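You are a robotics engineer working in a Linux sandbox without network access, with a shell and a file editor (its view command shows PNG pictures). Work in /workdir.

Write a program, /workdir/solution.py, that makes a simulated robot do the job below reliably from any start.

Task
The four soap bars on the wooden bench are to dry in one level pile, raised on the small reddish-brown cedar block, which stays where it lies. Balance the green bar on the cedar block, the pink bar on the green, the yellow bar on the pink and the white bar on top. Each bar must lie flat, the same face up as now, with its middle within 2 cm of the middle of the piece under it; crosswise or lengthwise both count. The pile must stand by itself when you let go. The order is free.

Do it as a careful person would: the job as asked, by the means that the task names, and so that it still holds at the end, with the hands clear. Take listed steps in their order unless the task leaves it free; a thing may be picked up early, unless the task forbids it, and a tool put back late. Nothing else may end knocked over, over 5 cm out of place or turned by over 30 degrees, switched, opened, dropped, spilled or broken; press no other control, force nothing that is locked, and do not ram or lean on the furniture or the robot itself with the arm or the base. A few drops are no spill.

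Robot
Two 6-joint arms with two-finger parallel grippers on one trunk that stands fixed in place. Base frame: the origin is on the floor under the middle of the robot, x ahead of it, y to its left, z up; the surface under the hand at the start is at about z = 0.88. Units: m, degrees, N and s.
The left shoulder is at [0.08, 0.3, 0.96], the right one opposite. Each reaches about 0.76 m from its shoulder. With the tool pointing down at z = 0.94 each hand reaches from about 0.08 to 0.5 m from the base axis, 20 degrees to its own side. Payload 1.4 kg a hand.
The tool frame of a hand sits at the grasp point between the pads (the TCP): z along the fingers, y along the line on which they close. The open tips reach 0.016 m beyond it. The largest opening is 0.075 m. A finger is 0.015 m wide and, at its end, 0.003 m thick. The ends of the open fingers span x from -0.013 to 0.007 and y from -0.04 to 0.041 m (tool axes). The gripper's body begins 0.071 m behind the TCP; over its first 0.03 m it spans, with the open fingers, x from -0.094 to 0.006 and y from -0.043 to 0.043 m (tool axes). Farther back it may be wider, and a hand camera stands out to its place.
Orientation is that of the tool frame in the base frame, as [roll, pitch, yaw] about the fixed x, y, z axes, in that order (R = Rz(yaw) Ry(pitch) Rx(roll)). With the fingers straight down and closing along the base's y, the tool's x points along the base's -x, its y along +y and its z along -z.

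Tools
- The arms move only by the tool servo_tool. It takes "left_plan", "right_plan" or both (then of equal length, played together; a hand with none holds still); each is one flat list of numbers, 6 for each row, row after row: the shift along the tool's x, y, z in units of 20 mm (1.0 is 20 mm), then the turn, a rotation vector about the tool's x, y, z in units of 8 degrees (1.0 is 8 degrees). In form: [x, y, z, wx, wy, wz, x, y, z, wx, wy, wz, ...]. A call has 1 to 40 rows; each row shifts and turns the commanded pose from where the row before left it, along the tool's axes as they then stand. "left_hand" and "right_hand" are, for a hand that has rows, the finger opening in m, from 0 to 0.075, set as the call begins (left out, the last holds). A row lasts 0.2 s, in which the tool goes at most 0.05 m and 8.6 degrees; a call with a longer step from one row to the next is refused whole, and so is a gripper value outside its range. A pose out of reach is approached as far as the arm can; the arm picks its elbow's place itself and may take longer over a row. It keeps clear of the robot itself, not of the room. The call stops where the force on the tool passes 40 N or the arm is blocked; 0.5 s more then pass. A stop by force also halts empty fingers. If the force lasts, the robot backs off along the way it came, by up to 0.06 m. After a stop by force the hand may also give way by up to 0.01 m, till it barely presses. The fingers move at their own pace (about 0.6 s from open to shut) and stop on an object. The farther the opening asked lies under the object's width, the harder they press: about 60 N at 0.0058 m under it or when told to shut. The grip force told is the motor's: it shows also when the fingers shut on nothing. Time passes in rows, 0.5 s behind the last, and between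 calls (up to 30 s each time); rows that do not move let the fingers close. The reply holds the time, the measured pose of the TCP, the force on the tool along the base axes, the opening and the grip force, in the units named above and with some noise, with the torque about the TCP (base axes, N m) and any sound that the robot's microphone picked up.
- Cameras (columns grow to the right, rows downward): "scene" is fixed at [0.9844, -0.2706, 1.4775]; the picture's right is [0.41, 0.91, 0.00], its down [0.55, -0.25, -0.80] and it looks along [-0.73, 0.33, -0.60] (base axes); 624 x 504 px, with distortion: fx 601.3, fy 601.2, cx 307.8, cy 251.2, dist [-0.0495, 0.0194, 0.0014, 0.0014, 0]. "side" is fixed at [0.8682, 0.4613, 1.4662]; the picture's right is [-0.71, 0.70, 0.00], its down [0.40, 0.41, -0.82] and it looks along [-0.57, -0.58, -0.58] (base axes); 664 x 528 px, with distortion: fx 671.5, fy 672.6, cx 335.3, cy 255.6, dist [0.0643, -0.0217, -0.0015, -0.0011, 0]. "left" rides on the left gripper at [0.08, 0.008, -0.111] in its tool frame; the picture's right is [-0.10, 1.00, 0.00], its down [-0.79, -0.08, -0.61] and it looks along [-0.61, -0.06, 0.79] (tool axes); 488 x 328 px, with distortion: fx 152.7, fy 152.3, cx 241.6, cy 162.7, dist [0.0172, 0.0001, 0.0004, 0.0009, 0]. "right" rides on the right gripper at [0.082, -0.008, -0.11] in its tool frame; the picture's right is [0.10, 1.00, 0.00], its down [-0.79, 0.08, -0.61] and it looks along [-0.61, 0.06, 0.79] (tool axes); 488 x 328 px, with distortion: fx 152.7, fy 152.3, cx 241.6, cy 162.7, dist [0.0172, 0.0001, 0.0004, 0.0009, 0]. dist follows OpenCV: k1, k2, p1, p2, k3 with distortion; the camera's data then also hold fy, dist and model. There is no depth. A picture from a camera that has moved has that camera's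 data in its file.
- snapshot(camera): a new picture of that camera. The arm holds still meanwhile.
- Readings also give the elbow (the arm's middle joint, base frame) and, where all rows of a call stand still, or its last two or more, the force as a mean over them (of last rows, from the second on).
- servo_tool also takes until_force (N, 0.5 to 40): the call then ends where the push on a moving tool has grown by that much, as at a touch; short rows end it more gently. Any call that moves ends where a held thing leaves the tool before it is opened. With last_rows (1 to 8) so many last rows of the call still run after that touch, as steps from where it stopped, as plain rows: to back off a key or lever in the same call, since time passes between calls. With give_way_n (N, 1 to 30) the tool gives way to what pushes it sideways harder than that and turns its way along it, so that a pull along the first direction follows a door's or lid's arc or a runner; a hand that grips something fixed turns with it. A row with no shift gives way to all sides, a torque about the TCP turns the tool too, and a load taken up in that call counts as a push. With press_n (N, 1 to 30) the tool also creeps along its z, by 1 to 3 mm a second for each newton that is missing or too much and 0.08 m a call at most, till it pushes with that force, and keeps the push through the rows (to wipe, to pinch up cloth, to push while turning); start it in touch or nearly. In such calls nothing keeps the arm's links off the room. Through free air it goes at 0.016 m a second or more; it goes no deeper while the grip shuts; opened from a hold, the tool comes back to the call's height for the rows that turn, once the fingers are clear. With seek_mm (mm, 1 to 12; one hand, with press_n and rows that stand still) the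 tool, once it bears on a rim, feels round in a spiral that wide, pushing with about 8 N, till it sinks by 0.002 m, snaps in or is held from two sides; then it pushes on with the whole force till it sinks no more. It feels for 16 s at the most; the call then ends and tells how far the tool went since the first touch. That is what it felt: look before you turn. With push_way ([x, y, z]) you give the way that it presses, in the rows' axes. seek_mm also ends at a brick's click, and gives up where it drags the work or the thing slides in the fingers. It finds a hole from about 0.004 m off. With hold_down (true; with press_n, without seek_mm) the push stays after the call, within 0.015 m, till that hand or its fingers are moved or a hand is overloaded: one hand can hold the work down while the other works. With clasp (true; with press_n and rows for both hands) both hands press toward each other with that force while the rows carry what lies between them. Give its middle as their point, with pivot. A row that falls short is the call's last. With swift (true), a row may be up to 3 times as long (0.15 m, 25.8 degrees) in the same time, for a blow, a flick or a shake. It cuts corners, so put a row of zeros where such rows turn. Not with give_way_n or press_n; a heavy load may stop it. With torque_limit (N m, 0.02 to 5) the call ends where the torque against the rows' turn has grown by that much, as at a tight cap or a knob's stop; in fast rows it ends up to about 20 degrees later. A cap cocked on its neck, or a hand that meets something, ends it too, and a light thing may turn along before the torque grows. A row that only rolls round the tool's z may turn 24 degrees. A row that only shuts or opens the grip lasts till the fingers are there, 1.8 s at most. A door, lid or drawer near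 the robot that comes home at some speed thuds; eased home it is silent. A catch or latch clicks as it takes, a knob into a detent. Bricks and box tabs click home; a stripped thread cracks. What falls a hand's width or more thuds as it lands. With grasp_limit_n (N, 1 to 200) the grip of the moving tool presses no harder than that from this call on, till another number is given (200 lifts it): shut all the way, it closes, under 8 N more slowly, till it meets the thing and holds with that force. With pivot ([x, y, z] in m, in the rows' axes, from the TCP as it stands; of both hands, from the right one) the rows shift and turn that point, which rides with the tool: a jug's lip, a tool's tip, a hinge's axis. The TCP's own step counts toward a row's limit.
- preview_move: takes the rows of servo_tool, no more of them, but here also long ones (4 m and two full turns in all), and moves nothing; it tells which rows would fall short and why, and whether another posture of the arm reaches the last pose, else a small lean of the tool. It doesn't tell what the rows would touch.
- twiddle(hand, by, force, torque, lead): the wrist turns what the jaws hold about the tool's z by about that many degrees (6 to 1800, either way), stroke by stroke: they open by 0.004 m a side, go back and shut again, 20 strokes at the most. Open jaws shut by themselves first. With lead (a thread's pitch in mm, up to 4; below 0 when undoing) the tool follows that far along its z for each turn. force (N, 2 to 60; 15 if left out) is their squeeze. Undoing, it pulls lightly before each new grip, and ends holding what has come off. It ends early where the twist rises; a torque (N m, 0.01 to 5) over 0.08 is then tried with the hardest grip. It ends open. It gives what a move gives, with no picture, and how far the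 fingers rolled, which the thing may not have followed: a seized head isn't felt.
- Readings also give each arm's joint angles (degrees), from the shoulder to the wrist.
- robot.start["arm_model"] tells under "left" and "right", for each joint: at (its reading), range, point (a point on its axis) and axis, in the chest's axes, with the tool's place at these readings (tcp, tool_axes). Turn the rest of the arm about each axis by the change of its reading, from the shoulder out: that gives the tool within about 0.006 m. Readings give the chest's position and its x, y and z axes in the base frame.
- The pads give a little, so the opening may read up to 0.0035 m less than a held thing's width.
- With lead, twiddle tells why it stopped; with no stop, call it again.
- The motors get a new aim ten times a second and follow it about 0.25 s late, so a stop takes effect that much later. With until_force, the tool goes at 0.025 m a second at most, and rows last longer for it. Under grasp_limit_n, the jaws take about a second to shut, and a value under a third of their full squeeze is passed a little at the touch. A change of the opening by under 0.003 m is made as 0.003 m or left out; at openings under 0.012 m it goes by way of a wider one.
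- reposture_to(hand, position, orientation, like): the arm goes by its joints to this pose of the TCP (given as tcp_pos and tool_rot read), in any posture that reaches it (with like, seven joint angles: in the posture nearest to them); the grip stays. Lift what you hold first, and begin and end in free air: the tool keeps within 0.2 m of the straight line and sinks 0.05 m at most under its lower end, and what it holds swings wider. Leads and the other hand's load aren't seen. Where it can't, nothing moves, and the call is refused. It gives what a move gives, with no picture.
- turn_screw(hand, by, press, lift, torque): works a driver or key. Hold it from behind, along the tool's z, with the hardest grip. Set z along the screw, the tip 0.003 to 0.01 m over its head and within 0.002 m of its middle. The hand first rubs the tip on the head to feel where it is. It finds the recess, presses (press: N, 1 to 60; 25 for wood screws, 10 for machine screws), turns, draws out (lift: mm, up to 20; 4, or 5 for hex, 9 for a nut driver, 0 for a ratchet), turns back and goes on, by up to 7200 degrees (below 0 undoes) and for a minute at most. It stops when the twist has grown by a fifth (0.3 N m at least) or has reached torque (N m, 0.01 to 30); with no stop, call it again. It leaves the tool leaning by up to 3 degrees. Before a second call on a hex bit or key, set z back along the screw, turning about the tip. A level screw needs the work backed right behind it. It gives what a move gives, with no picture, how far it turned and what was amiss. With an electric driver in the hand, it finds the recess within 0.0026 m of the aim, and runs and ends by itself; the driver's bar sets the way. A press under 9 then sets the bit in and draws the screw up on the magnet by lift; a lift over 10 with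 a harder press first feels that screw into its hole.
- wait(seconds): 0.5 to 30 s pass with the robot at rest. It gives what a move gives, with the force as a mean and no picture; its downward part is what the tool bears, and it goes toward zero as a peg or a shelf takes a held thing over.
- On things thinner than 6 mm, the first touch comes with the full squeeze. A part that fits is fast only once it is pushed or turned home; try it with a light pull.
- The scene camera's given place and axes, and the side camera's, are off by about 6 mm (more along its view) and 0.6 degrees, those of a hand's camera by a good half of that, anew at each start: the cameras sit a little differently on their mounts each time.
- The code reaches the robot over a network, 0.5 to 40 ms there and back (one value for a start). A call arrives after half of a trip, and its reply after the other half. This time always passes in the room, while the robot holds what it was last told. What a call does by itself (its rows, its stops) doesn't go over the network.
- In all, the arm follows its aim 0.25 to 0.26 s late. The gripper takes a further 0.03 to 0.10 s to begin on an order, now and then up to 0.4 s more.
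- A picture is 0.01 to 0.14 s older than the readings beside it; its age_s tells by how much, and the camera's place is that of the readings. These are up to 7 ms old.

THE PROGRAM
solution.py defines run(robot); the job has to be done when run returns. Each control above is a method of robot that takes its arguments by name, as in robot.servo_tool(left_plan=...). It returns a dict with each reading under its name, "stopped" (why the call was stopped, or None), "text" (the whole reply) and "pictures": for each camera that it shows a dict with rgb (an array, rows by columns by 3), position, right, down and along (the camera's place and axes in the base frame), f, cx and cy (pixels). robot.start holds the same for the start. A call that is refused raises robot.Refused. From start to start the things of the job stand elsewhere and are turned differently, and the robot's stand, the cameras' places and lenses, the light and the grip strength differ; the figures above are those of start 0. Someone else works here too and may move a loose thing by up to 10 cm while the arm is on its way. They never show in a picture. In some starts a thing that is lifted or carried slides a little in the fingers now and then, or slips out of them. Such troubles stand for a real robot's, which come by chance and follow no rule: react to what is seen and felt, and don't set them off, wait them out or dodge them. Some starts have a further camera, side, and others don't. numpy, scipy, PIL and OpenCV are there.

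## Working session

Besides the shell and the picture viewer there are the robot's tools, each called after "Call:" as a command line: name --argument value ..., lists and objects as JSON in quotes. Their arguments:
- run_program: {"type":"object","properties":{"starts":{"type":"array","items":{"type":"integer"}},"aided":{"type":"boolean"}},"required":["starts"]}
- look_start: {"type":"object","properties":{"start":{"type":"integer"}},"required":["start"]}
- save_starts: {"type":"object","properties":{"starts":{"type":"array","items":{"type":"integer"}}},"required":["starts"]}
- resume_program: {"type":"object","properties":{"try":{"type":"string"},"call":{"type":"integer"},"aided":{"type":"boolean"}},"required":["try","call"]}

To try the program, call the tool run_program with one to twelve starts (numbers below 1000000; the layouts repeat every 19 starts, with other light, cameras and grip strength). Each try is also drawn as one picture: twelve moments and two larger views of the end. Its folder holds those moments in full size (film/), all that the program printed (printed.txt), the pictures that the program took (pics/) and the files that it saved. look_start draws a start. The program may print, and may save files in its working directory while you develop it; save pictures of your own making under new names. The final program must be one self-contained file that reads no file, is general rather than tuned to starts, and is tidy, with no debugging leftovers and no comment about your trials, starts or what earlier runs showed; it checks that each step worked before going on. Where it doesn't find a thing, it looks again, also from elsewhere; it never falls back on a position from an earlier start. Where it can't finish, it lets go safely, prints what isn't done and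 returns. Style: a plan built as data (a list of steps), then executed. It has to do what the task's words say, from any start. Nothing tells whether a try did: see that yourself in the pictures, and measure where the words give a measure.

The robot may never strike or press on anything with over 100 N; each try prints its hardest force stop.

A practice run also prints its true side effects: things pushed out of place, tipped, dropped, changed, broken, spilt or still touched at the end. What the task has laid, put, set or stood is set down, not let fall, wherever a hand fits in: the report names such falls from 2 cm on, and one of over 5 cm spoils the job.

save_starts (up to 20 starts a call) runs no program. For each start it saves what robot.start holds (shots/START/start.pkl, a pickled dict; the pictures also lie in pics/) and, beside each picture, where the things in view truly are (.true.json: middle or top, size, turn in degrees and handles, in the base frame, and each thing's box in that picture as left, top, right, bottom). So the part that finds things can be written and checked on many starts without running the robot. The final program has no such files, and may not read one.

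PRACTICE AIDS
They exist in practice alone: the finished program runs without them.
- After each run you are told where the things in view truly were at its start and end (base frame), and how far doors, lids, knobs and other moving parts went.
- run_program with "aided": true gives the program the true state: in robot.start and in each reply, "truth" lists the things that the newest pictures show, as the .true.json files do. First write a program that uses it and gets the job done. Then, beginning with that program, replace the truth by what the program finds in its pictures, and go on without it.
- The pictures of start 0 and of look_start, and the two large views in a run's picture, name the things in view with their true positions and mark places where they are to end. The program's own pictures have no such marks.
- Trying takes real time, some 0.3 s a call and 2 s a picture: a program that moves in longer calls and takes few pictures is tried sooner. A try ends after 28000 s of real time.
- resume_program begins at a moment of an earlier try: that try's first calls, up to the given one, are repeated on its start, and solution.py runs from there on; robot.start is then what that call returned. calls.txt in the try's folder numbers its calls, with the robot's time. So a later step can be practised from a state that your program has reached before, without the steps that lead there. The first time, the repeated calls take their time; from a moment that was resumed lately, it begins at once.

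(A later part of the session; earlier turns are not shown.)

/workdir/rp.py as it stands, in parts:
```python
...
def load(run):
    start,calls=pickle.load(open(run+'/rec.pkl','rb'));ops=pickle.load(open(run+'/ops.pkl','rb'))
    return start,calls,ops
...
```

View /workdir/m.png

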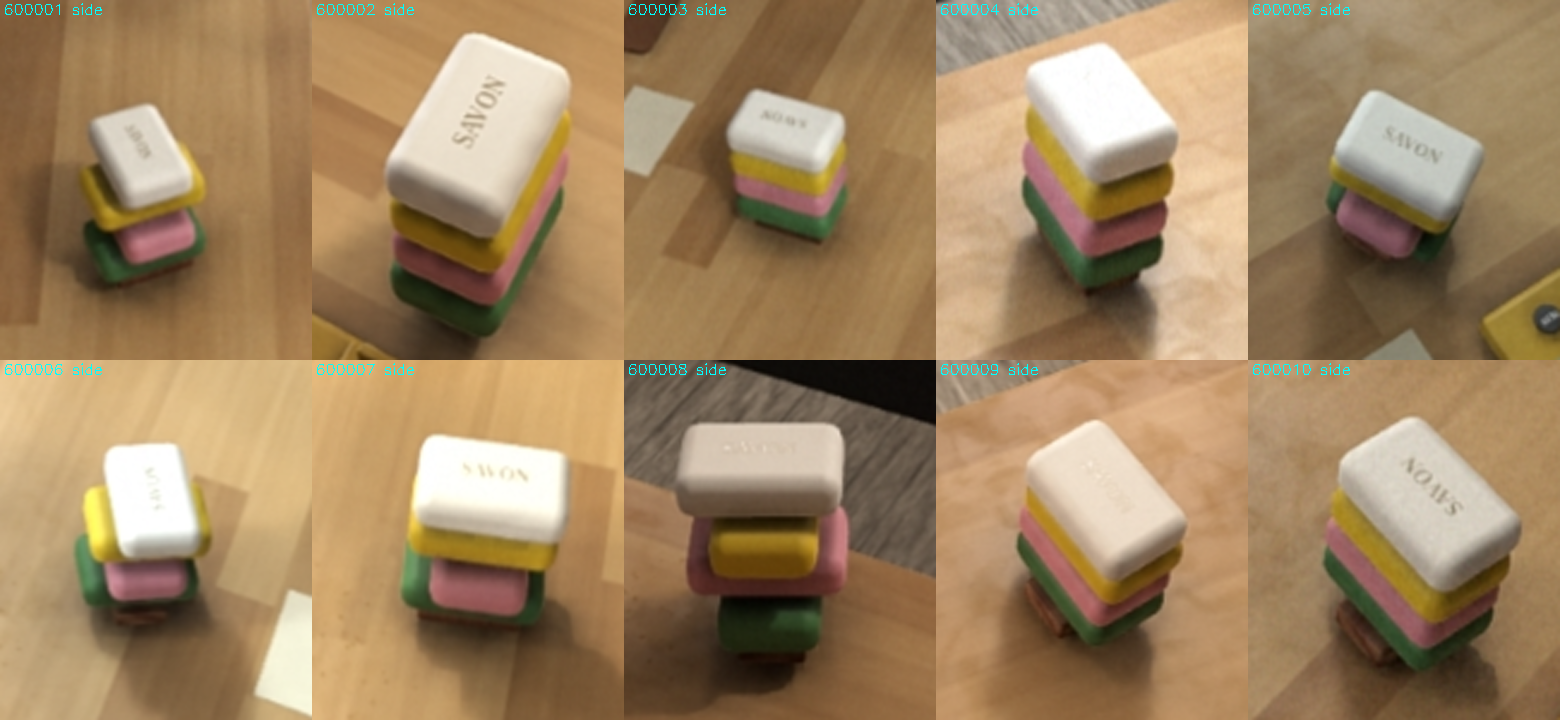

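```bash
cd /workdir && cat runs/039_start600004/printed.txt; ls runs/039_start600004/pics | grep png | tail -12; cat runs/039_start600009/printed.txt
```

```text
Setback: the yellow bar has slipped out.
Setback: the white bar has slipped out.
The four bars stand on the block.
211_left.png
212_scene.png
213_side.png
215_left.png
217_left.png
219_left.png
221_left.png
224_left.png
225_scene.png
226_side.png
229_scene.png
230_side.png
Setback: the green bar has slipped out.
Setback: the green bar has slipped out.
Setback: the pink bar has slipped out.
The four bars stand on the block.
```

View /workdir/runs/039_start600004/film.png

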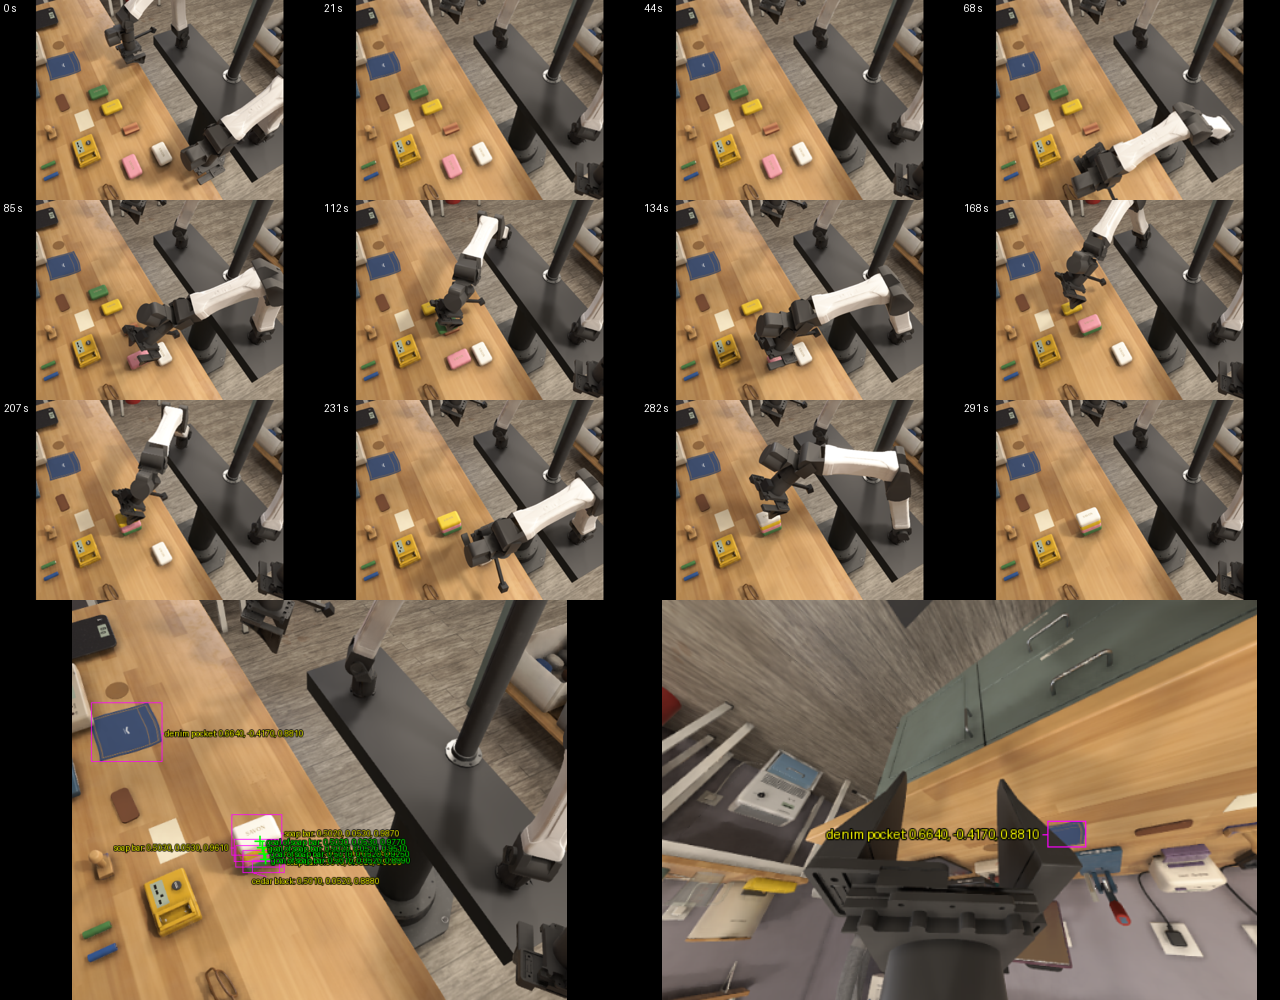

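Call:
run_program --starts '[600011,600012,600013,600014,600015,600016,600017,600018,600019]' --aided false

```text
start 600011: the program ran to its end; ended at 224 s after 169 calls; force stops 0; side effects: none; picture: runs/040_start600011/film.png
truly, at the start (base frame, m): soap bar middle [0.535, -0.12, 0.893], turned -180.0 degrees; cedar block middle [0.547, -0.041, 0.888], turned -26.0 degrees; soap bar middle [0.568, 0.228, 0.893], turned 90.0 degrees; soap bar middle [0.435, -0.063, 0.893], turned -180.0 degrees; soap bar middle [0.494, 0.049, 0.893], turned 90.0 degrees; folded glasses middle [0.657, 0.28, 0.901], turned -80.0 degrees; denim pocket middle [0.664, -0.417, 0.881], its own corners [[0.737, -0.496, 0.881], [0.741, -0.349, 0.881], [0.594, -0.341, 0.883], [0.59, -0.488, 0.881]], 100% lying open; rechargeable battery middle [0.687, 0.404, 0.901], turned -90.0 degrees; rechargeable battery middle [0.687, 0.42, 0.901], turned -90.0 degrees; bobbin winder power switch middle [0.639, 0.525, 0.897], turned to -0.0 degrees (shut 0.0, open 50.0); laundry card middle [0.657, -0.075, 0.88], turned -90.0 degrees; bobbin winder middle [0.687, 0.471, 0.922], turned -90.0 degrees; leather tab middle [0.717, -0.2, 0.882], turned -85.0 degrees; thread spool middle [0.699, 0.455, 0.942], turned 90.0 degrees; iron-on patch middle [0.652, -0.57, 0.881], turned -82.0 degrees; bobbin winder spindle middle [0.692, 0.52, 0.924], turned to -0.0 degrees (shut 0.0, open 360.0)
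truly, at the end (base frame, m): soap bar middle [0.547, -0.041, 0.909], turned -116.0 degrees; cedar block middle [0.547, -0.041, 0.888], turned -26.0 degrees; soap bar middle [0.549, -0.041, 0.935], turned 153.0 degrees; soap bar middle [0.549, -0.042, 0.961], turned -116.0 degrees; soap bar middle [0.548, -0.042, 0.987], turned 153.0 degrees; bobbin winder power switch middle [0.639, 0.525, 0.897], turned to -0.0 degrees (shut 0.0, open 50.0); denim pocket middle [0.664, -0.417, 0.881], its own corners [[0.737, -0.496, 0.881], [0.741, -0.349, 0.881], [0.594, -0.341, 0.883], [0.59, -0.488, 0.881]], 100% lying open; folded glasses middle [0.657, 0.28, 0.901], turned -80.0 degrees; iron-on patch middle [0.652, -0.57, 0.881], turned -82.0 degrees
truly, parts that move: bobbin winder power switch turns from 0 (shut) to 50 (open) degrees: -0 at the start, -0 to -0 on the way, -0 at the end; bobbin winder spindle turns from 0 (shut) to 360 (open) degrees: -0 at the start, -0 to -0 on the way, -0 at the end; battery tester test button slides from 0 (shut) to 3 (open) mm: -0 at the start, -0 to -0 on the way, -0 at the end; eyelet press lever turns from 0 (shut) to 28 (open) degrees: -0 at the start, -0 to -0 on the way, -0 at the end; ultrasonic cleaner start button slides from 0 (shut) to 3 (open) mm: -0 at the start, -0 to -0 on the way, -0 at the end
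The four bars stand on the block.

start 600012: the program ran to its end; ended at 187 s after 136 calls; force stops 0; side effects: none; picture: runs/040_start600012/film.png
truly, at the start (base frame, m): soap bar middle [0.621, -0.178, 0.893], turned -180.0 degrees; cedar block middle [0.589, 0.019, 0.888], turned 135.0 degrees; soap bar middle [0.51, 0.169, 0.893], turned 90.0 degrees; soap bar middle [0.416, -0.192, 0.893], turned -180.0 degrees; soap bar middle [0.462, 0.072, 0.893], turned 90.0 degrees; folded glasses middle [0.707, 0.28, 0.901], turned -80.0 degrees; denim pocket middle [0.714, -0.417, 0.881], its own corners [[0.787, -0.496, 0.881], [0.791, -0.349, 0.881], [0.644, -0.341, 0.883], [0.64, -0.488, 0.881]], 100% lying open; rechargeable battery middle [0.737, 0.404, 0.901], turned -90.0 degrees; bobbin winder power switch middle [0.689, 0.525, 0.897], turned to -0.0 degrees (shut 0.0, open 50.0); rechargeable battery middle [0.737, 0.42, 0.901], turned -90.0 degrees
truly, at the end (base frame, m): soap bar middle [0.59, 0.021, 0.909], turned -135.0 degrees; cedar block middle [0.589, 0.019, 0.888], turned 135.0 degrees; soap bar middle [0.588, 0.021, 0.935], turned 135.0 degrees; soap bar middle [0.592, 0.022, 0.961], turned -135.0 degrees; soap bar middle [0.591, 0.02, 0.987], turned 135.0 degrees
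truly, parts that move: bobbin winder power switch turns from 0 (shut) to 50 (open) degrees: -0 at the start, -0 to -0 on the way, -0 at the end; battery tester test button slides from 0 (shut) to 3 (open) mm: -0 at the start, -0 to -0 on the way, -0 at the end; eyelet press lever turns from 0 (shut) to 28 (open) degrees: -0 at the start, -0 to -0 on the way, -0 at the end; ultrasonic cleaner start button slides from 0 (shut) to 3 (open) mm: -0 at the start, -0 to -0 on the way, -0 at the end; battery drawer slides from 0 (shut) to 520 (open) mm: 0 at the start, 0 to 0 on the way, 0 at the end; button drawer slides from 0 (shut) to 520 (open) mm: 0 at the start, 0 to 0 on the way, 0 at the end
The four bars stand on the block.

start 600013: the program ran to its end; ended at 210 s after 161 calls; force stops 0; side effects: none; picture: runs/040_start600013/film.png
truly, at the start (base frame, m): soap bar middle [0.494, -0.209, 0.893], turned -180.0 degrees; cedar block middle [0.568, -0.007, 0.888], turned 124.0 degrees; soap bar middle [0.591, 0.116, 0.893], turned 90.0 degrees; soap bar middle [0.401, -0.007, 0.893], turned -180.0 degrees; soap bar middle [0.472, 0.147, 0.893], turned 90.0 degrees; folded glasses middle [0.657, 0.28, 0.901], turned -80.0 degrees; denim pocket middle [0.664, -0.417, 0.881], its own corners [[0.737, -0.496, 0.881], [0.741, -0.349, 0.881], [0.594, -0.341, 0.883], [0.59, -0.488, 0.881]], 100% lying open; rechargeable battery middle [0.687, 0.404, 0.901], turned -90.0 degrees; rechargeable battery middle [0.687, 0.42, 0.901], turned -90.0 degrees; bobbin winder power switch middle [0.639, 0.525, 0.897], turned to -0.0 degrees (shut 0.0, open 50.0); laundry card middle [0.657, -0.075, 0.88], turned -90.0 degrees; leather tab middle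 [0.717, -0.2, 0.882], turned -85.0 degrees; bobbin winder middle [0.687, 0.471, 0.922], turned -90.0 degrees; thread spool middle [0.699, 0.455, 0.942], turned 90.0 degrees; iron-on patch middle [0.652, -0.57, 0.881], turned -82.0 degrees; bobbin winder spindle middle [0.692, 0.52, 0.924], turned to -0.0 degrees (shut 0.0, open 360.0)
truly, at the end (base frame, m): soap bar middle [0.568, -0.006, 0.909], turned -146.0 degrees; cedar block middle [0.568, -0.007, 0.888], turned 124.0 degrees; soap bar middle [0.57, -0.006, 0.935], turned 124.0 degrees; soap bar middle [0.569, -0.006, 0.961], turned -146.0 degrees; soap bar middle [0.569, -0.009, 0.987], turned 125.0 degrees; denim pocket middle [0.664, -0.417, 0.881], its own corners [[0.737, -0.496, 0.881], [0.741, -0.349, 0.881], [0.594, -0.341, 0.883], [0.59, -0.488, 0.881]], 100% lying open; iron-on patch middle [0.652, -0.57, 0.881], turned -82.0 degrees; folded glasses middle [0.657, 0.28, 0.901], turned -80.0 degrees
truly, parts that move: bobbin winder power switch turns from 0 (shut) to 50 (open) degrees: -0 at the start, -0 to -0 on the way, -0 at the end; bobbin winder spindle turns from 0 (shut) to 360 (open) degrees: -0 at the start, -0 to -0 on the way, -0 at the end; battery tester test button slides from 0 (shut) to 3 (open) mm: -0 at the start, -0 to -0 on the way, -0 at the end; ultrasonic cleaner start button slides from 0 (shut) to 3 (open) mm: -0 at the start, -0 to -0 on the way, -0 at the end; eyelet press lever turns from 0 (shut) to 28 (open) degrees: -0 at the start, -0 to -0 on the way, -0 at the end; battery drawer slides from 0 (shut) to 520 (open) mm: 0 at the start, 0 to 0 on the way, 0 at the end; button drawer slides from 0 (shut) to 520 (open) mm: 0 at the start, 0 to 0 on the way, 0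 at the end; label printer print button slides from 0 (shut) to 3 (open) mm: -0 at the start, -0 to -0 on the way, -0 at the end
The four bars stand on the block.

start 600014: the program ran to its end; ended at 272 s after 195 calls; force stops 0; side effects: none; picture: runs/040_start600014/film.png
truly, at the start (base frame, m): soap bar middle [0.49, -0.266, 0.893], turned -180.0 degrees; cedar block middle [0.454, 0.042, 0.888], turned 31.0 degrees; soap bar middle [0.598, 0.145, 0.893], turned 90.0 degrees; soap bar middle [0.471, -0.074, 0.893], turned -180.0 degrees; soap bar middle [0.428, 0.175, 0.893], turned 90.0 degrees; folded glasses middle [0.657, 0.28, 0.901], turned -80.0 degrees; denim pocket middle [0.664, -0.417, 0.881], its own corners [[0.737, -0.496, 0.881], [0.741, -0.349, 0.881], [0.594, -0.341, 0.883], [0.59, -0.488, 0.881]], 100% lying open; rechargeable battery middle [0.687, 0.404, 0.901], turned -90.0 degrees; rechargeable battery middle [0.687, 0.42, 0.901], turned -90.0 degrees; bobbin winder power switch middle [0.639, 0.525, 0.897], turned to -0.0 degrees (shut 0.0, open 50.0); laundry card middle [0.657, -0.075, 0.88], turned -90.0 degrees; leather tab middle [0.717, -0.2, 0.882], turned -85.0 degrees; bobbin winder middle [0.687, 0.471, 0.922], turned -90.0 degrees; thread spool middle [0.699, 0.455, 0.942], turned 90.0 degrees; iron-on patch middle [0.652, -0.57, 0.881], turned -82.0 degrees; battery drawer middle [0.715, -0.245, 0.723], slid to 0.0 (shut 0.0, open 0.52)
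truly, at the end (base frame, m): soap bar middle [0.455, 0.043, 0.909], turned -148.0 degrees; cedar block middle [0.454, 0.042, 0.888], turned 31.0 degrees; soap bar middle [0.455, 0.042, 0.935], turned 122.0 degrees; soap bar middle [0.456, 0.043, 0.961], turned -148.0 degrees; soap bar middle [0.457, 0.041, 0.987], turned 122.0 degrees; bobbin winder power switch middle [0.639, 0.525, 0.897], turned to -0.0 degrees (shut 0.0, open 50.0); denim pocket middle [0.664, -0.417, 0.881], its own corners [[0.737, -0.496, 0.881], [0.741, -0.349, 0.881], [0.594, -0.341, 0.883], [0.59, -0.488, 0.881]], 100% lying open
truly, parts that move: bobbin winder power switch turns from 0 (shut) to 50 (open) degrees: -0 at the start, -0 to -0 on the way, -0 at the end; battery drawer slides from 0 (shut) to 520 (open) mm: 0 at the start, 0 to 0 on the way, 0 at the end; battery tester test button slides from 0 (shut) to 3 (open) mm: -0 at the start, -0 to -0 on the way, -0 at the end; button drawer slides from 0 (shut) to 520 (open) mm: 0 at the start, 0 to 0 on the way, 0 at the end; ultrasonic cleaner start button slides from 0 (shut) to 3 (open) mm: -0 at the start, -0 to -0 on the way, -0 at the end; eyelet press lever turns from 0 (shut) to 28 (open) degrees: -0 at the start, -0 to -0 on the way, -0 at the end
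Setback: the pink bar has slipped out.
Setback: the pink bar does not lie as planned.
Setback: the pile is not as it was.
The four bars stand on the block.

start 600015: the program ran to its end; ended at 179 s after 132 calls; force stops 0; side effects: none; picture: runs/040_start600015/film.png
truly, at the start (base frame, m): soap bar middle [0.6, -0.16, 0.893], turned -180.0 degrees; cedar block middle [0.554, -0.03, 0.888], turned 168.0 degrees; soap bar middle [0.474, 0.151, 0.893], turned 90.0 degrees; soap bar middle [0.479, -0.211, 0.893], turned -180.0 degrees; soap bar middle [0.444, 0.019, 0.893], turned 90.0 degrees; folded glasses middle [0.657, 0.28, 0.901], turned -80.0 degrees; denim pocket middle [0.664, -0.417, 0.881], its own corners [[0.737, -0.496, 0.881], [0.741, -0.349, 0.881], [0.594, -0.341, 0.883], [0.59, -0.488, 0.881]], 100% lying open; rechargeable battery middle [0.687, 0.404, 0.901], turned -90.0 degrees; rechargeable battery middle [0.687, 0.42, 0.901], turned -90.0 degrees; bobbin winder power switch middle [0.639, 0.525, 0.897], turned to -0.0 degrees (shut 0.0, open 50.0); laundry card middle [0.657, -0.075, 0.88], turned -90.0 degrees; leather tab middle [0.717, -0.2, 0.882], turned -85.0 degrees; bobbin winder middle [0.687, 0.471, 0.922], turned -90.0 degrees; thread spool middle [0.699, 0.455, 0.942], turned 90.0 degrees; iron-on patch middle [0.652, -0.57, 0.881], turned -82.0 degrees; bobbin winder spindle middle [0.692, 0.52, 0.924], turned to -0.0 degrees (shut 0.0, open 360.0)
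truly, at the end (base frame, m): soap bar middle [0.555, -0.029, 0.909], turned 168.0 degrees; cedar block middle [0.554, -0.03, 0.888], turned 168.0 degrees; soap bar middle [0.556, -0.031, 0.935], turned 167.0 degrees; soap bar middle [0.556, -0.03, 0.961], turned 168.0 degrees; soap bar middle [0.555, -0.029, 0.987], turned 167.0 degrees; bobbin winder power switch middle [0.639, 0.525, 0.897], turned to -0.0 degrees (shut 0.0, open 50.0); denim pocket middle [0.664, -0.417, 0.881], its own corners [[0.737, -0.496, 0.881], [0.741, -0.349, 0.881], [0.594, -0.341, 0.883], [0.59, -0.488, 0.881]], 100% lying open; iron-on patch middle [0.652, -0.57, 0.881], turned -82.0 degrees
truly, parts that move: bobbin winder power switch turns from 0 (shut) to 50 (open) degrees: -0 at the start, -0 to -0 on the way, -0 at the end; bobbin winder spindle turns from 0 (shut) to 360 (open) degrees: -0 at the start, -0 to -0 on the way, -0 at the end; battery tester test button slides from 0 (shut) to 3 (open) mm: -0 at the start, -0 to -0 on the way, -0 at the end; eyelet press lever turns from 0 (shut) to 28 (open) degrees: -0 at the start, -0 to -0 on the way, -0 at the end; ultrasonic cleaner start button slides from 0 (shut) to 3 (open) mm: -0 at the start, -0 to -0 on the way, -0 at the end
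The four bars stand on the block.

start 600016: the program ran to its end; ended at 186 s after 143 calls; force stops 0; side effects: none; picture: runs/040_start600016/film.png
truly, at the start (base frame, m): soap bar middle [0.528, -0.165, 0.893], turned -180.0 degrees; cedar block middle [0.586, 0.095, 0.888], turned 63.0 degrees; soap bar middle [0.471, 0.071, 0.893], turned 90.0 degrees; soap bar middle [0.517, -0.086, 0.893], turned -180.0 degrees; soap bar middle [0.47, 0.197, 0.893], turned 90.0 degrees; folded glasses middle [0.657, 0.28, 0.901], turned -80.0 degrees; denim pocket middle [0.664, -0.417, 0.881], its own corners [[0.737, -0.496, 0.881], [0.741, -0.349, 0.881], [0.594, -0.341, 0.883], [0.59, -0.488, 0.881]], 100% lying open; rechargeable battery middle [0.687, 0.404, 0.901], turned -90.0 degrees; rechargeable battery middle [0.687, 0.42, 0.901], turned -90.0 degrees; bobbin winder power switch middle [0.639, 0.525, 0.897], turned to -0.0 degrees (shut 0.0, open 50.0); laundry card middle [0.657, -0.075, 0.88], turned -90.0 degrees; bobbin winder middle [0.687, 0.471, 0.922], turned -90.0 degrees; leather tab middle [0.717, -0.2, 0.882], turned -85.0 degrees; thread spool middle [0.699, 0.455, 0.942], turned 90.0 degrees; iron-on patch middle [0.652, -0.57, 0.881], turned -82.0 degrees; battery tester test button middle [0.669, 0.04, 0.903], slid to -0.0 (shut 0.0, open 0.003)
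truly, at the end (base frame, m): soap bar middle [0.586, 0.098, 0.909], turned -117.0 degrees; cedar block middle [0.586, 0.095, 0.888], turned 63.0 degrees; soap bar middle [0.587, 0.097, 0.935], turned 153.0 degrees; soap bar middle [0.589, 0.095, 0.961], turned 153.0 degrees; soap bar middle [0.587, 0.095, 0.987], turned 153.0 degrees; bobbin winder power switch middle [0.639, 0.525, 0.897], turned to -0.0 degrees (shut 0.0, open 50.0); denim pocket middle [0.664, -0.417, 0.881], its own corners [[0.737, -0.496, 0.881], [0.741, -0.349, 0.881], [0.594, -0.341, 0.883], [0.59, -0.488, 0.881]], 100% lying open; folded glasses middle [0.657, 0.28, 0.901], turned -80.0 degrees; iron-on patch middle [0.652, -0.57, 0.881], turned -82.0 degrees; rechargeable battery middle [0.687, 0.42, 0.901], turned -90.0 degrees
truly, parts that move: bobbin winder power switch turns from 0 (shut) to 50 (open) degrees: -0 at the start, -0 to -0 on the way, -0 at the end; battery tester test button slides from 0 (shut) to 3 (open) mm: -0 at the start, -0 to -0 on the way, -0 at the end; eyelet press lever turns from 0 (shut) to 28 (open) degrees: -0 at the start, -0 to -0 on the way, -0 at the end; ultrasonic cleaner start button slides from 0 (shut) to 3 (open) mm: -0 at the start, -0 to -0 on the way, -0 at the end
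Setback: the yellow bar has slipped out.
The four bars stand on the block.

start 600017: the program ran to its end; ended at 207 s after 166 calls; force stops 0; side effects: none; picture: runs/040_start600017/film.png
truly, at the start (base frame, m): soap bar middle [0.564, -0.097, 0.893], turned -180.0 degrees; cedar block middle [0.602, 0.029, 0.888], turned -85.0 degrees; soap bar middle [0.512, 0.088, 0.893], turned 90.0 degrees; soap bar middle [0.371, -0.175, 0.893], turned -180.0 degrees; soap bar middle [0.401, 0.245, 0.893], turned 90.0 degrees; folded glasses middle [0.657, 0.28, 0.901], turned -80.0 degrees; denim pocket middle [0.664, -0.417, 0.881], its own corners [[0.737, -0.496, 0.881], [0.741, -0.349, 0.881], [0.594, -0.341, 0.883], [0.59, -0.488, 0.881]], 100% lying open; rechargeable battery middle [0.687, 0.404, 0.901], turned -90.0 degrees; rechargeable battery middle [0.687, 0.42, 0.901], turned -90.0 degrees; bobbin winder power switch middle [0.639, 0.525, 0.897], turned to -0.0 degrees (shut 0.0, open 50.0); laundry card middle [0.657, -0.075, 0.88], turned -90.0 degrees; leather tab middle [0.717, -0.2, 0.882], turned -85.0 degrees; bobbin winder middle [0.687, 0.471, 0.922], turned -90.0 degrees; thread spool middle [0.699, 0.455, 0.942], turned 90.0 degrees; iron-on patch middle [0.652, -0.57, 0.881], turned -82.0 degrees; battery drawer middle [0.715, -0.245, 0.723], slid to 0.0 (shut 0.0, open 0.52)
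truly, at the end (base frame, m): soap bar middle [0.602, 0.031, 0.909], turned -173.0 degrees; cedar block middle [0.602, 0.029, 0.888], turned -85.0 degrees; soap bar middle [0.601, 0.031, 0.935], turned -176.0 degrees; soap bar middle [0.603, 0.03, 0.961], turned -175.0 degrees; soap bar middle [0.606, 0.029, 0.987], turned -175.0 degrees
truly, parts that move: bobbin winder power switch turns from 0 (shut) to 50 (open) degrees: -0 at the start, -0 to -0 on the way, -0 at the end; battery drawer slides from 0 (shut) to 520 (open) mm: 0 at the start, 0 to 0 on the way, 0 at the end; battery tester test button slides from 0 (shut) to 3 (open) mm: -0 at the start, -0 to -0 on the way, -0 at the end; button drawer slides from 0 (shut) to 520 (open) mm: 0 at the start, 0 to 0 on the way, 0 at the end; eyelet press lever turns from 0 (shut) to 28 (open) degrees: -0 at the start, -0 to -0 on the way, -0 at the end; ultrasonic cleaner start button slides from 0 (shut) to 3 (open) mm: -0 at the start, -0 to -0 on the way, -0 at the end
Setback: the white bar cannot be set down as it is held.
The four bars stand on the block.

start 600018: the program ran to its end; ended at 196 s after 156 calls; force stops 0; side effects: none; picture: runs/040_start600018/film.png
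truly, at the start (base frame, m): soap bar middle [0.581, -0.217, 0.893], turned -180.0 degrees; cedar block middle [0.473, 0.137, 0.888], turned -56.0 degrees; soap bar middle [0.518, 0.262, 0.893], turned 90.0 degrees; soap bar middle [0.416, -0.075, 0.893], turned -180.0 degrees; soap bar middle [0.595, 0.219, 0.893], turned 90.0 degrees; folded glasses middle [0.707, 0.33, 0.901], turned -80.0 degrees; denim pocket middle [0.714, -0.367, 0.881], its own corners [[0.787, -0.446, 0.881], [0.791, -0.299, 0.881], [0.644, -0.291, 0.883], [0.64, -0.438, 0.881]], 100% lying open
truly, at the end (base frame, m): soap bar middle [0.473, 0.138, 0.909], turned -145.0 degrees; cedar block middle [0.473, 0.137, 0.888], turned -56.0 degrees; soap bar middle [0.474, 0.136, 0.935], turned 125.0 degrees; soap bar middle [0.474, 0.137, 0.961], turned 124.0 degrees; soap bar middle [0.474, 0.136, 0.987], turned 125.0 degrees
truly, parts that move: battery tester test button slides from 0 (shut) to 3 (open) mm: -0 at the start, -0 to -0 on the way, -0 at the end; bobbin winder power switch turns from 0 (shut) to 50 (open) degrees: -0 at the start, -0 to -0 on the way, -0 at the end; bobbin winder spindle turns from 0 (shut) to 360 (open) degrees: -0 at the start, -0 to -0 on the way, -0 at the end; eyelet press lever turns from 0 (shut) to 28 (open) degrees: -0 at the start, -0 to -0 on the way, -0 at the end; patch press heat dial turns from 0 (shut) to 180 (open) degrees: 0 at the start, 0 to 0 on the way, 0 at the end; battery drawer slides from 0 (shut) to 520 (open) mm: 0 at the start, 0 to 0 on the way, 0 at the end
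The four bars stand on the block.

start 600019: the program ran to its end; ended at 168 s after 133 calls; force stops 0; side effects: none; picture: runs/040_start600019/film.png
truly, at the start (base frame, m): soap bar middle [0.5, -0.137, 0.893], turned -180.0 degrees; cedar block middle [0.471, 0.035, 0.888], turned 54.0 degrees; soap bar middle [0.572, 0.09, 0.893], turned 90.0 degrees; soap bar middle [0.359, -0.064, 0.893], turned -180.0 degrees; soap bar middle [0.382, 0.276, 0.893], turned 90.0 degrees; folded glasses middle [0.657, 0.33, 0.901], turned -80.0 degrees; denim pocket middle [0.664, -0.367, 0.881], its own corners [[0.737, -0.446, 0.881], [0.741, -0.299, 0.881], [0.594, -0.291, 0.883], [0.59, -0.438, 0.881]], 100% lying open; iron-on patch middle [0.652, -0.52, 0.881], turned -82.0 degrees; rechargeable battery middle [0.687, 0.454, 0.901], turned -90.0 degrees; rechargeable battery middle [0.687, 0.47, 0.901], turned -90.0 degrees; battery tester test button middle [0.669, 0.09, 0.903], slid to -0.0 (shut 0.0, open 0.003); battery tester middle [0.687, 0.11, 0.896], turned -90.0 degrees; bobbin winder power switch middle [0.639, 0.575, 0.897], turned to -0.0 degrees (shut 0.0, open 50.0); leather tab middle [0.717, -0.15, 0.882], turned -85.0 degrees; laundry card middle [0.657, -0.025, 0.88], turned -90.0 degrees; thread spool middle [0.699, 0.505, 0.942], turned 90.0 degrees
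truly, at the end (base frame, m): soap bar middle [0.47, 0.035, 0.909], turned -128.0 degrees; cedar block middle [0.471, 0.035, 0.888], turned 54.0 degrees; soap bar middle [0.47, 0.035, 0.935], turned 142.0 degrees; soap bar middle [0.47, 0.035, 0.961], turned 141.0 degrees; soap bar middle [0.471, 0.034, 0.987], turned 142.0 degrees; bobbin winder power switch middle [0.639, 0.575, 0.897], turned to -0.0 degrees (shut 0.0, open 50.0); folded glasses middle [0.657, 0.33, 0.901], turned -80.0 degrees; iron-on patch middle [0.652, -0.52, 0.881], turned -82.0 degrees; denim pocket middle [0.664, -0.367, 0.881], its own corners [[0.737, -0.446, 0.881], [0.741, -0.299, 0.881], [0.594, -0.291, 0.883], [0.59, -0.438, 0.881]], 100% lying open
truly, parts that move: battery tester test button slides from 0 (shut) to 3 (open) mm: -0 at the start, -0 to -0 on the way, -0 at the end; bobbin winder power switch turns from 0 (shut) to 50 (open) degrees: -0 at the start, -0 to -0 on the way, -0 at the end; eyelet press lever turns from 0 (shut) to 28 (open) degrees: -0 at the start, -0 to -0 on the way, -0 at the end; ultrasonic cleaner start button slides from 0 (shut) to 3 (open) mm: -0 at the start, -0 to -0 on the way, -0 at the end; bobbin winder spindle turns from 0 (shut) to 360 (open) degrees: -0 at the start, -0 to -0 on the way, -0 at the end
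The four bars stand on the block.
```

```bash
cd /workdir && md5sum solution.py runs/040_start600014/solution.py && cat > endm2.py <<'E'
import glob,json,cv2,numpy as np,sys
B={600011:(.547,-.041),600012:(.589,.019),600013:(.568,-.007),600014:(.454,.042),600015:(.554,-.03),600016:(.586,.095),600017:(.602,.029),600018:(.473,.137),600019:(.471,.035)}
rows=[]
for cam in ('side','scene'):
    T=[]
    for s,(x,y) in B.items():
        d=glob.glob(f'runs/040_start{s}')[0]
        fs=sorted(glob.glob(d+f'/pics/*_{cam}.png'))
        if not fs:
            T.append(np.zeros((240,208,3),np.uint8));continue
        f=fs[-1]
        j=json.load(open(f[:-3]+'json'));im=cv2.imread(f)
        p=np.array([x,y,.945])-j['position'];z=p@j['along'];u=j['cx']+j['f']*(p@j['right'])/z;v=j['cy']+j['f']*(p@j['down'])/z
        c=cv2.resize(cv2.getRectSubPix(im,(130,150),(u,v)),(208,240),interpolation=cv2.INTER_CUBIC)
        cv2.putText(c,'%d %s'%(s,cam),(3,14),0,.5,(255,255,0));T.append(c)
    rows.append(np.hstack(T))
cv2.imwrite('m.png',np.vstack(rows))
E
python3 endm2.py; cut -c1-150 runs/040_start600014/calls.txt | sed -n 40,130p
```

```text
5583035a5c6c5e7ac8cb8881de832b9b  solution.py
5583035a5c6c5e7ac8cb8881de832b9b  runs/040_start600014/solution.py
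40 68.4 s servo_tool
41 68.4 s snapshot
42 71.1 s servo_tool
43 71.1 s snapshot
44 73.0 s servo_tool
45 73.0 s snapshot
46 78.2 s servo_tool
47 78.2 s snapshot
48 78.5 s snapshot
49 78.7 s snapshot
50 80.1 s servo_tool
51 80.1 s snapshot
52 81.6 s servo_tool
53 81.7 s snapshot
54 82.9 s servo_tool
55 82.9 s snapshot
56 84.9 s servo_tool
57 86.8 s servo_tool
58 86.8 s snapshot
59 87.0 s snapshot
60 87.3 s snapshot
61 94.3 s servo_tool
62 100.3 s servo_tool
63 100.3 s snapshot
64 102.1 s snapshot
65 102.4 s snapshot
66 104.1 s servo_tool
67 104.1 s snapshot
68 107.0 s servo_tool
69 107.0 s snapshot
70 110.8 s servo_tool
71 116.8 s servo_tool
72 116.8 s snapshot
73 117.1 s snapshot
74 118.0 s snapshot
75 118.2 s snapshot
76 124.5 s servo_tool
77 124.5 s snapshot
78 126.3 s snapshot
79 126.6 s snapshot
80 128.5 s servo_tool
81 128.5 s snapshot
82 131.7 s servo_tool
83 131.7 s snapshot
84 135.7 s servo_tool
85 135.7 s snapshot
86 138.4 s servo_tool
87 138.4 s snapshot
88 140.9 s servo_tool
89 141.8 s servo_tool
90 141.8 s snapshot
91 143.3 s snapshot
92 144.2 s snapshot
93 145.9 s servo_tool
94 145.9 s snapshot
95 148.2 s servo_tool
96 148.2 s snapshot
97 151.0 s servo_tool
98 152.7 s servo_tool
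99 152.7 s snapshot
100 154.1 s snapshot
101 154.3 s snapshot
102 155.3 s servo_tool
103 161.1 s servo_tool
104 161.1 s snapshot
105 161.3 s snapshot
106 167.5 s servo_tool
107 167.5 s snapshot
108 168.9 s snapshot
109 169.1 s snapshot
110 170.7 s servo_tool
111 170.7 s snapshot
112 173.2 s servo_tool
113 173.2 s snapshot
114 175.6 s servo_tool
115 175.6 s snapshot
116 179.8 s servo_tool
117 179.8 s snapshot
118 182.2 s servo_tool
119 182.2 s snapshot
120 184.1 s servo_tool
121 187.8 s servo_tool
122 187.9 s snapshot
123 188.1 s snapshot
124 188.3 s snapshot
125 190.0 s servo_tool
126 190.0 s snapshot
127 191.3 s servo_tool
128 191.3 s snapshot
129 193.3 s servo_tool
130 195.2 s servo_tool
```

View /workdir/m.png

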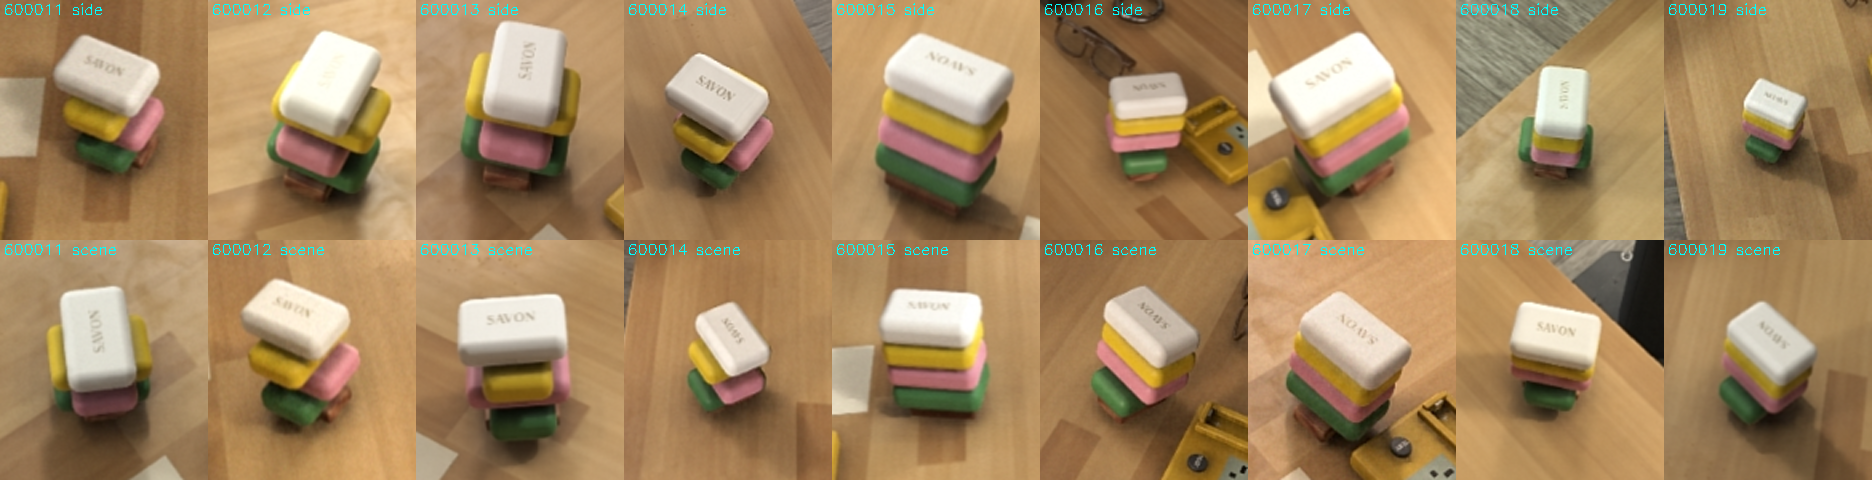

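View /workdir/runs/040_start600014/film.png

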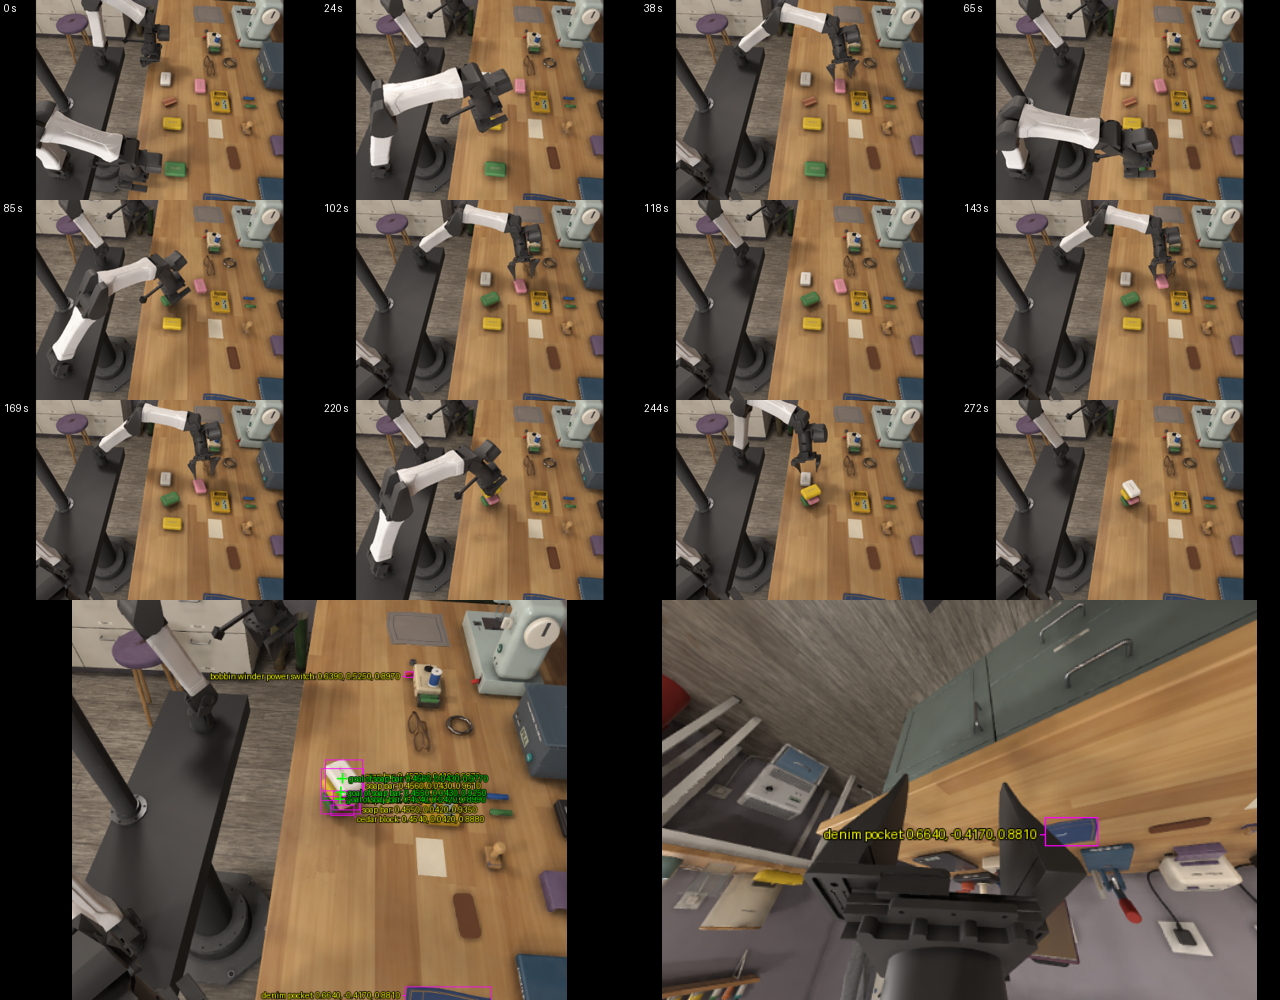

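```bash
cd /workdir && cat > seq.py <<'E'
import glob,json,cv2,numpy as np,sys,os
d='runs/040_start600014'
T=[]
for f in sorted(glob.glob(d+'/pics/*.png')):
    n=int(os.path.basename(f)[:3]);cam=f.split('_')[-1][:-4]
    if not(58<=n<=135) or cam not in('side',):continue
    j=json.load(open(f[:-3]+'json'));im=cv2.imread(f)
    p=np.array([.53,.10,.91])-j['position'];z=p@j['along'];u=j['cx']+j['f']*(p@j['right'])/z;v=j['cy']+j['f']*(p@j['down'])/z
    c=cv2.resize(cv2.getRectSubPix(im,(260,200),(u,v)),None,fx=1.6,fy=1.6,interpolation=cv2.INTER_CUBIC)
    cv2.putText(c,'%d %s'%(n,cam),(3,14),0,.5,(255,255,0));T.append(c)
while len(T)%4:T.append(T[0]*0)
cv2.imwrite('m.png',np.vstack([np.hstack(T[i:i+4]) for i in range(0,len(T),4)]))
T=[]
for f in sorted(glob.glob(d+'/pics/*_left.png')):
    n=int(os.path.basename(f)[:3])
    if not(62<=n<=135):continue
    c=cv2.imread(f)[60:260,120:370].copy()
    cv2.putText(c,'%d'%n,(3,14),0,.5,(255,255,0));T.append(c)
while len(T)%7:T.append(T[0]*0)
cv2.imwrite('m2.png',np.vstack([np.hstack(T[i:i+7]) for i in range(0,len(T),7)]))
E
python3 seq.py; grep -n "not as it was\|does not lie as planned" solution.py
```

```text
1434:            raise Setback(f"the {step.bar} bar does not lie as planned")
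1485:                raise Setback("the pile is not as it was")
```

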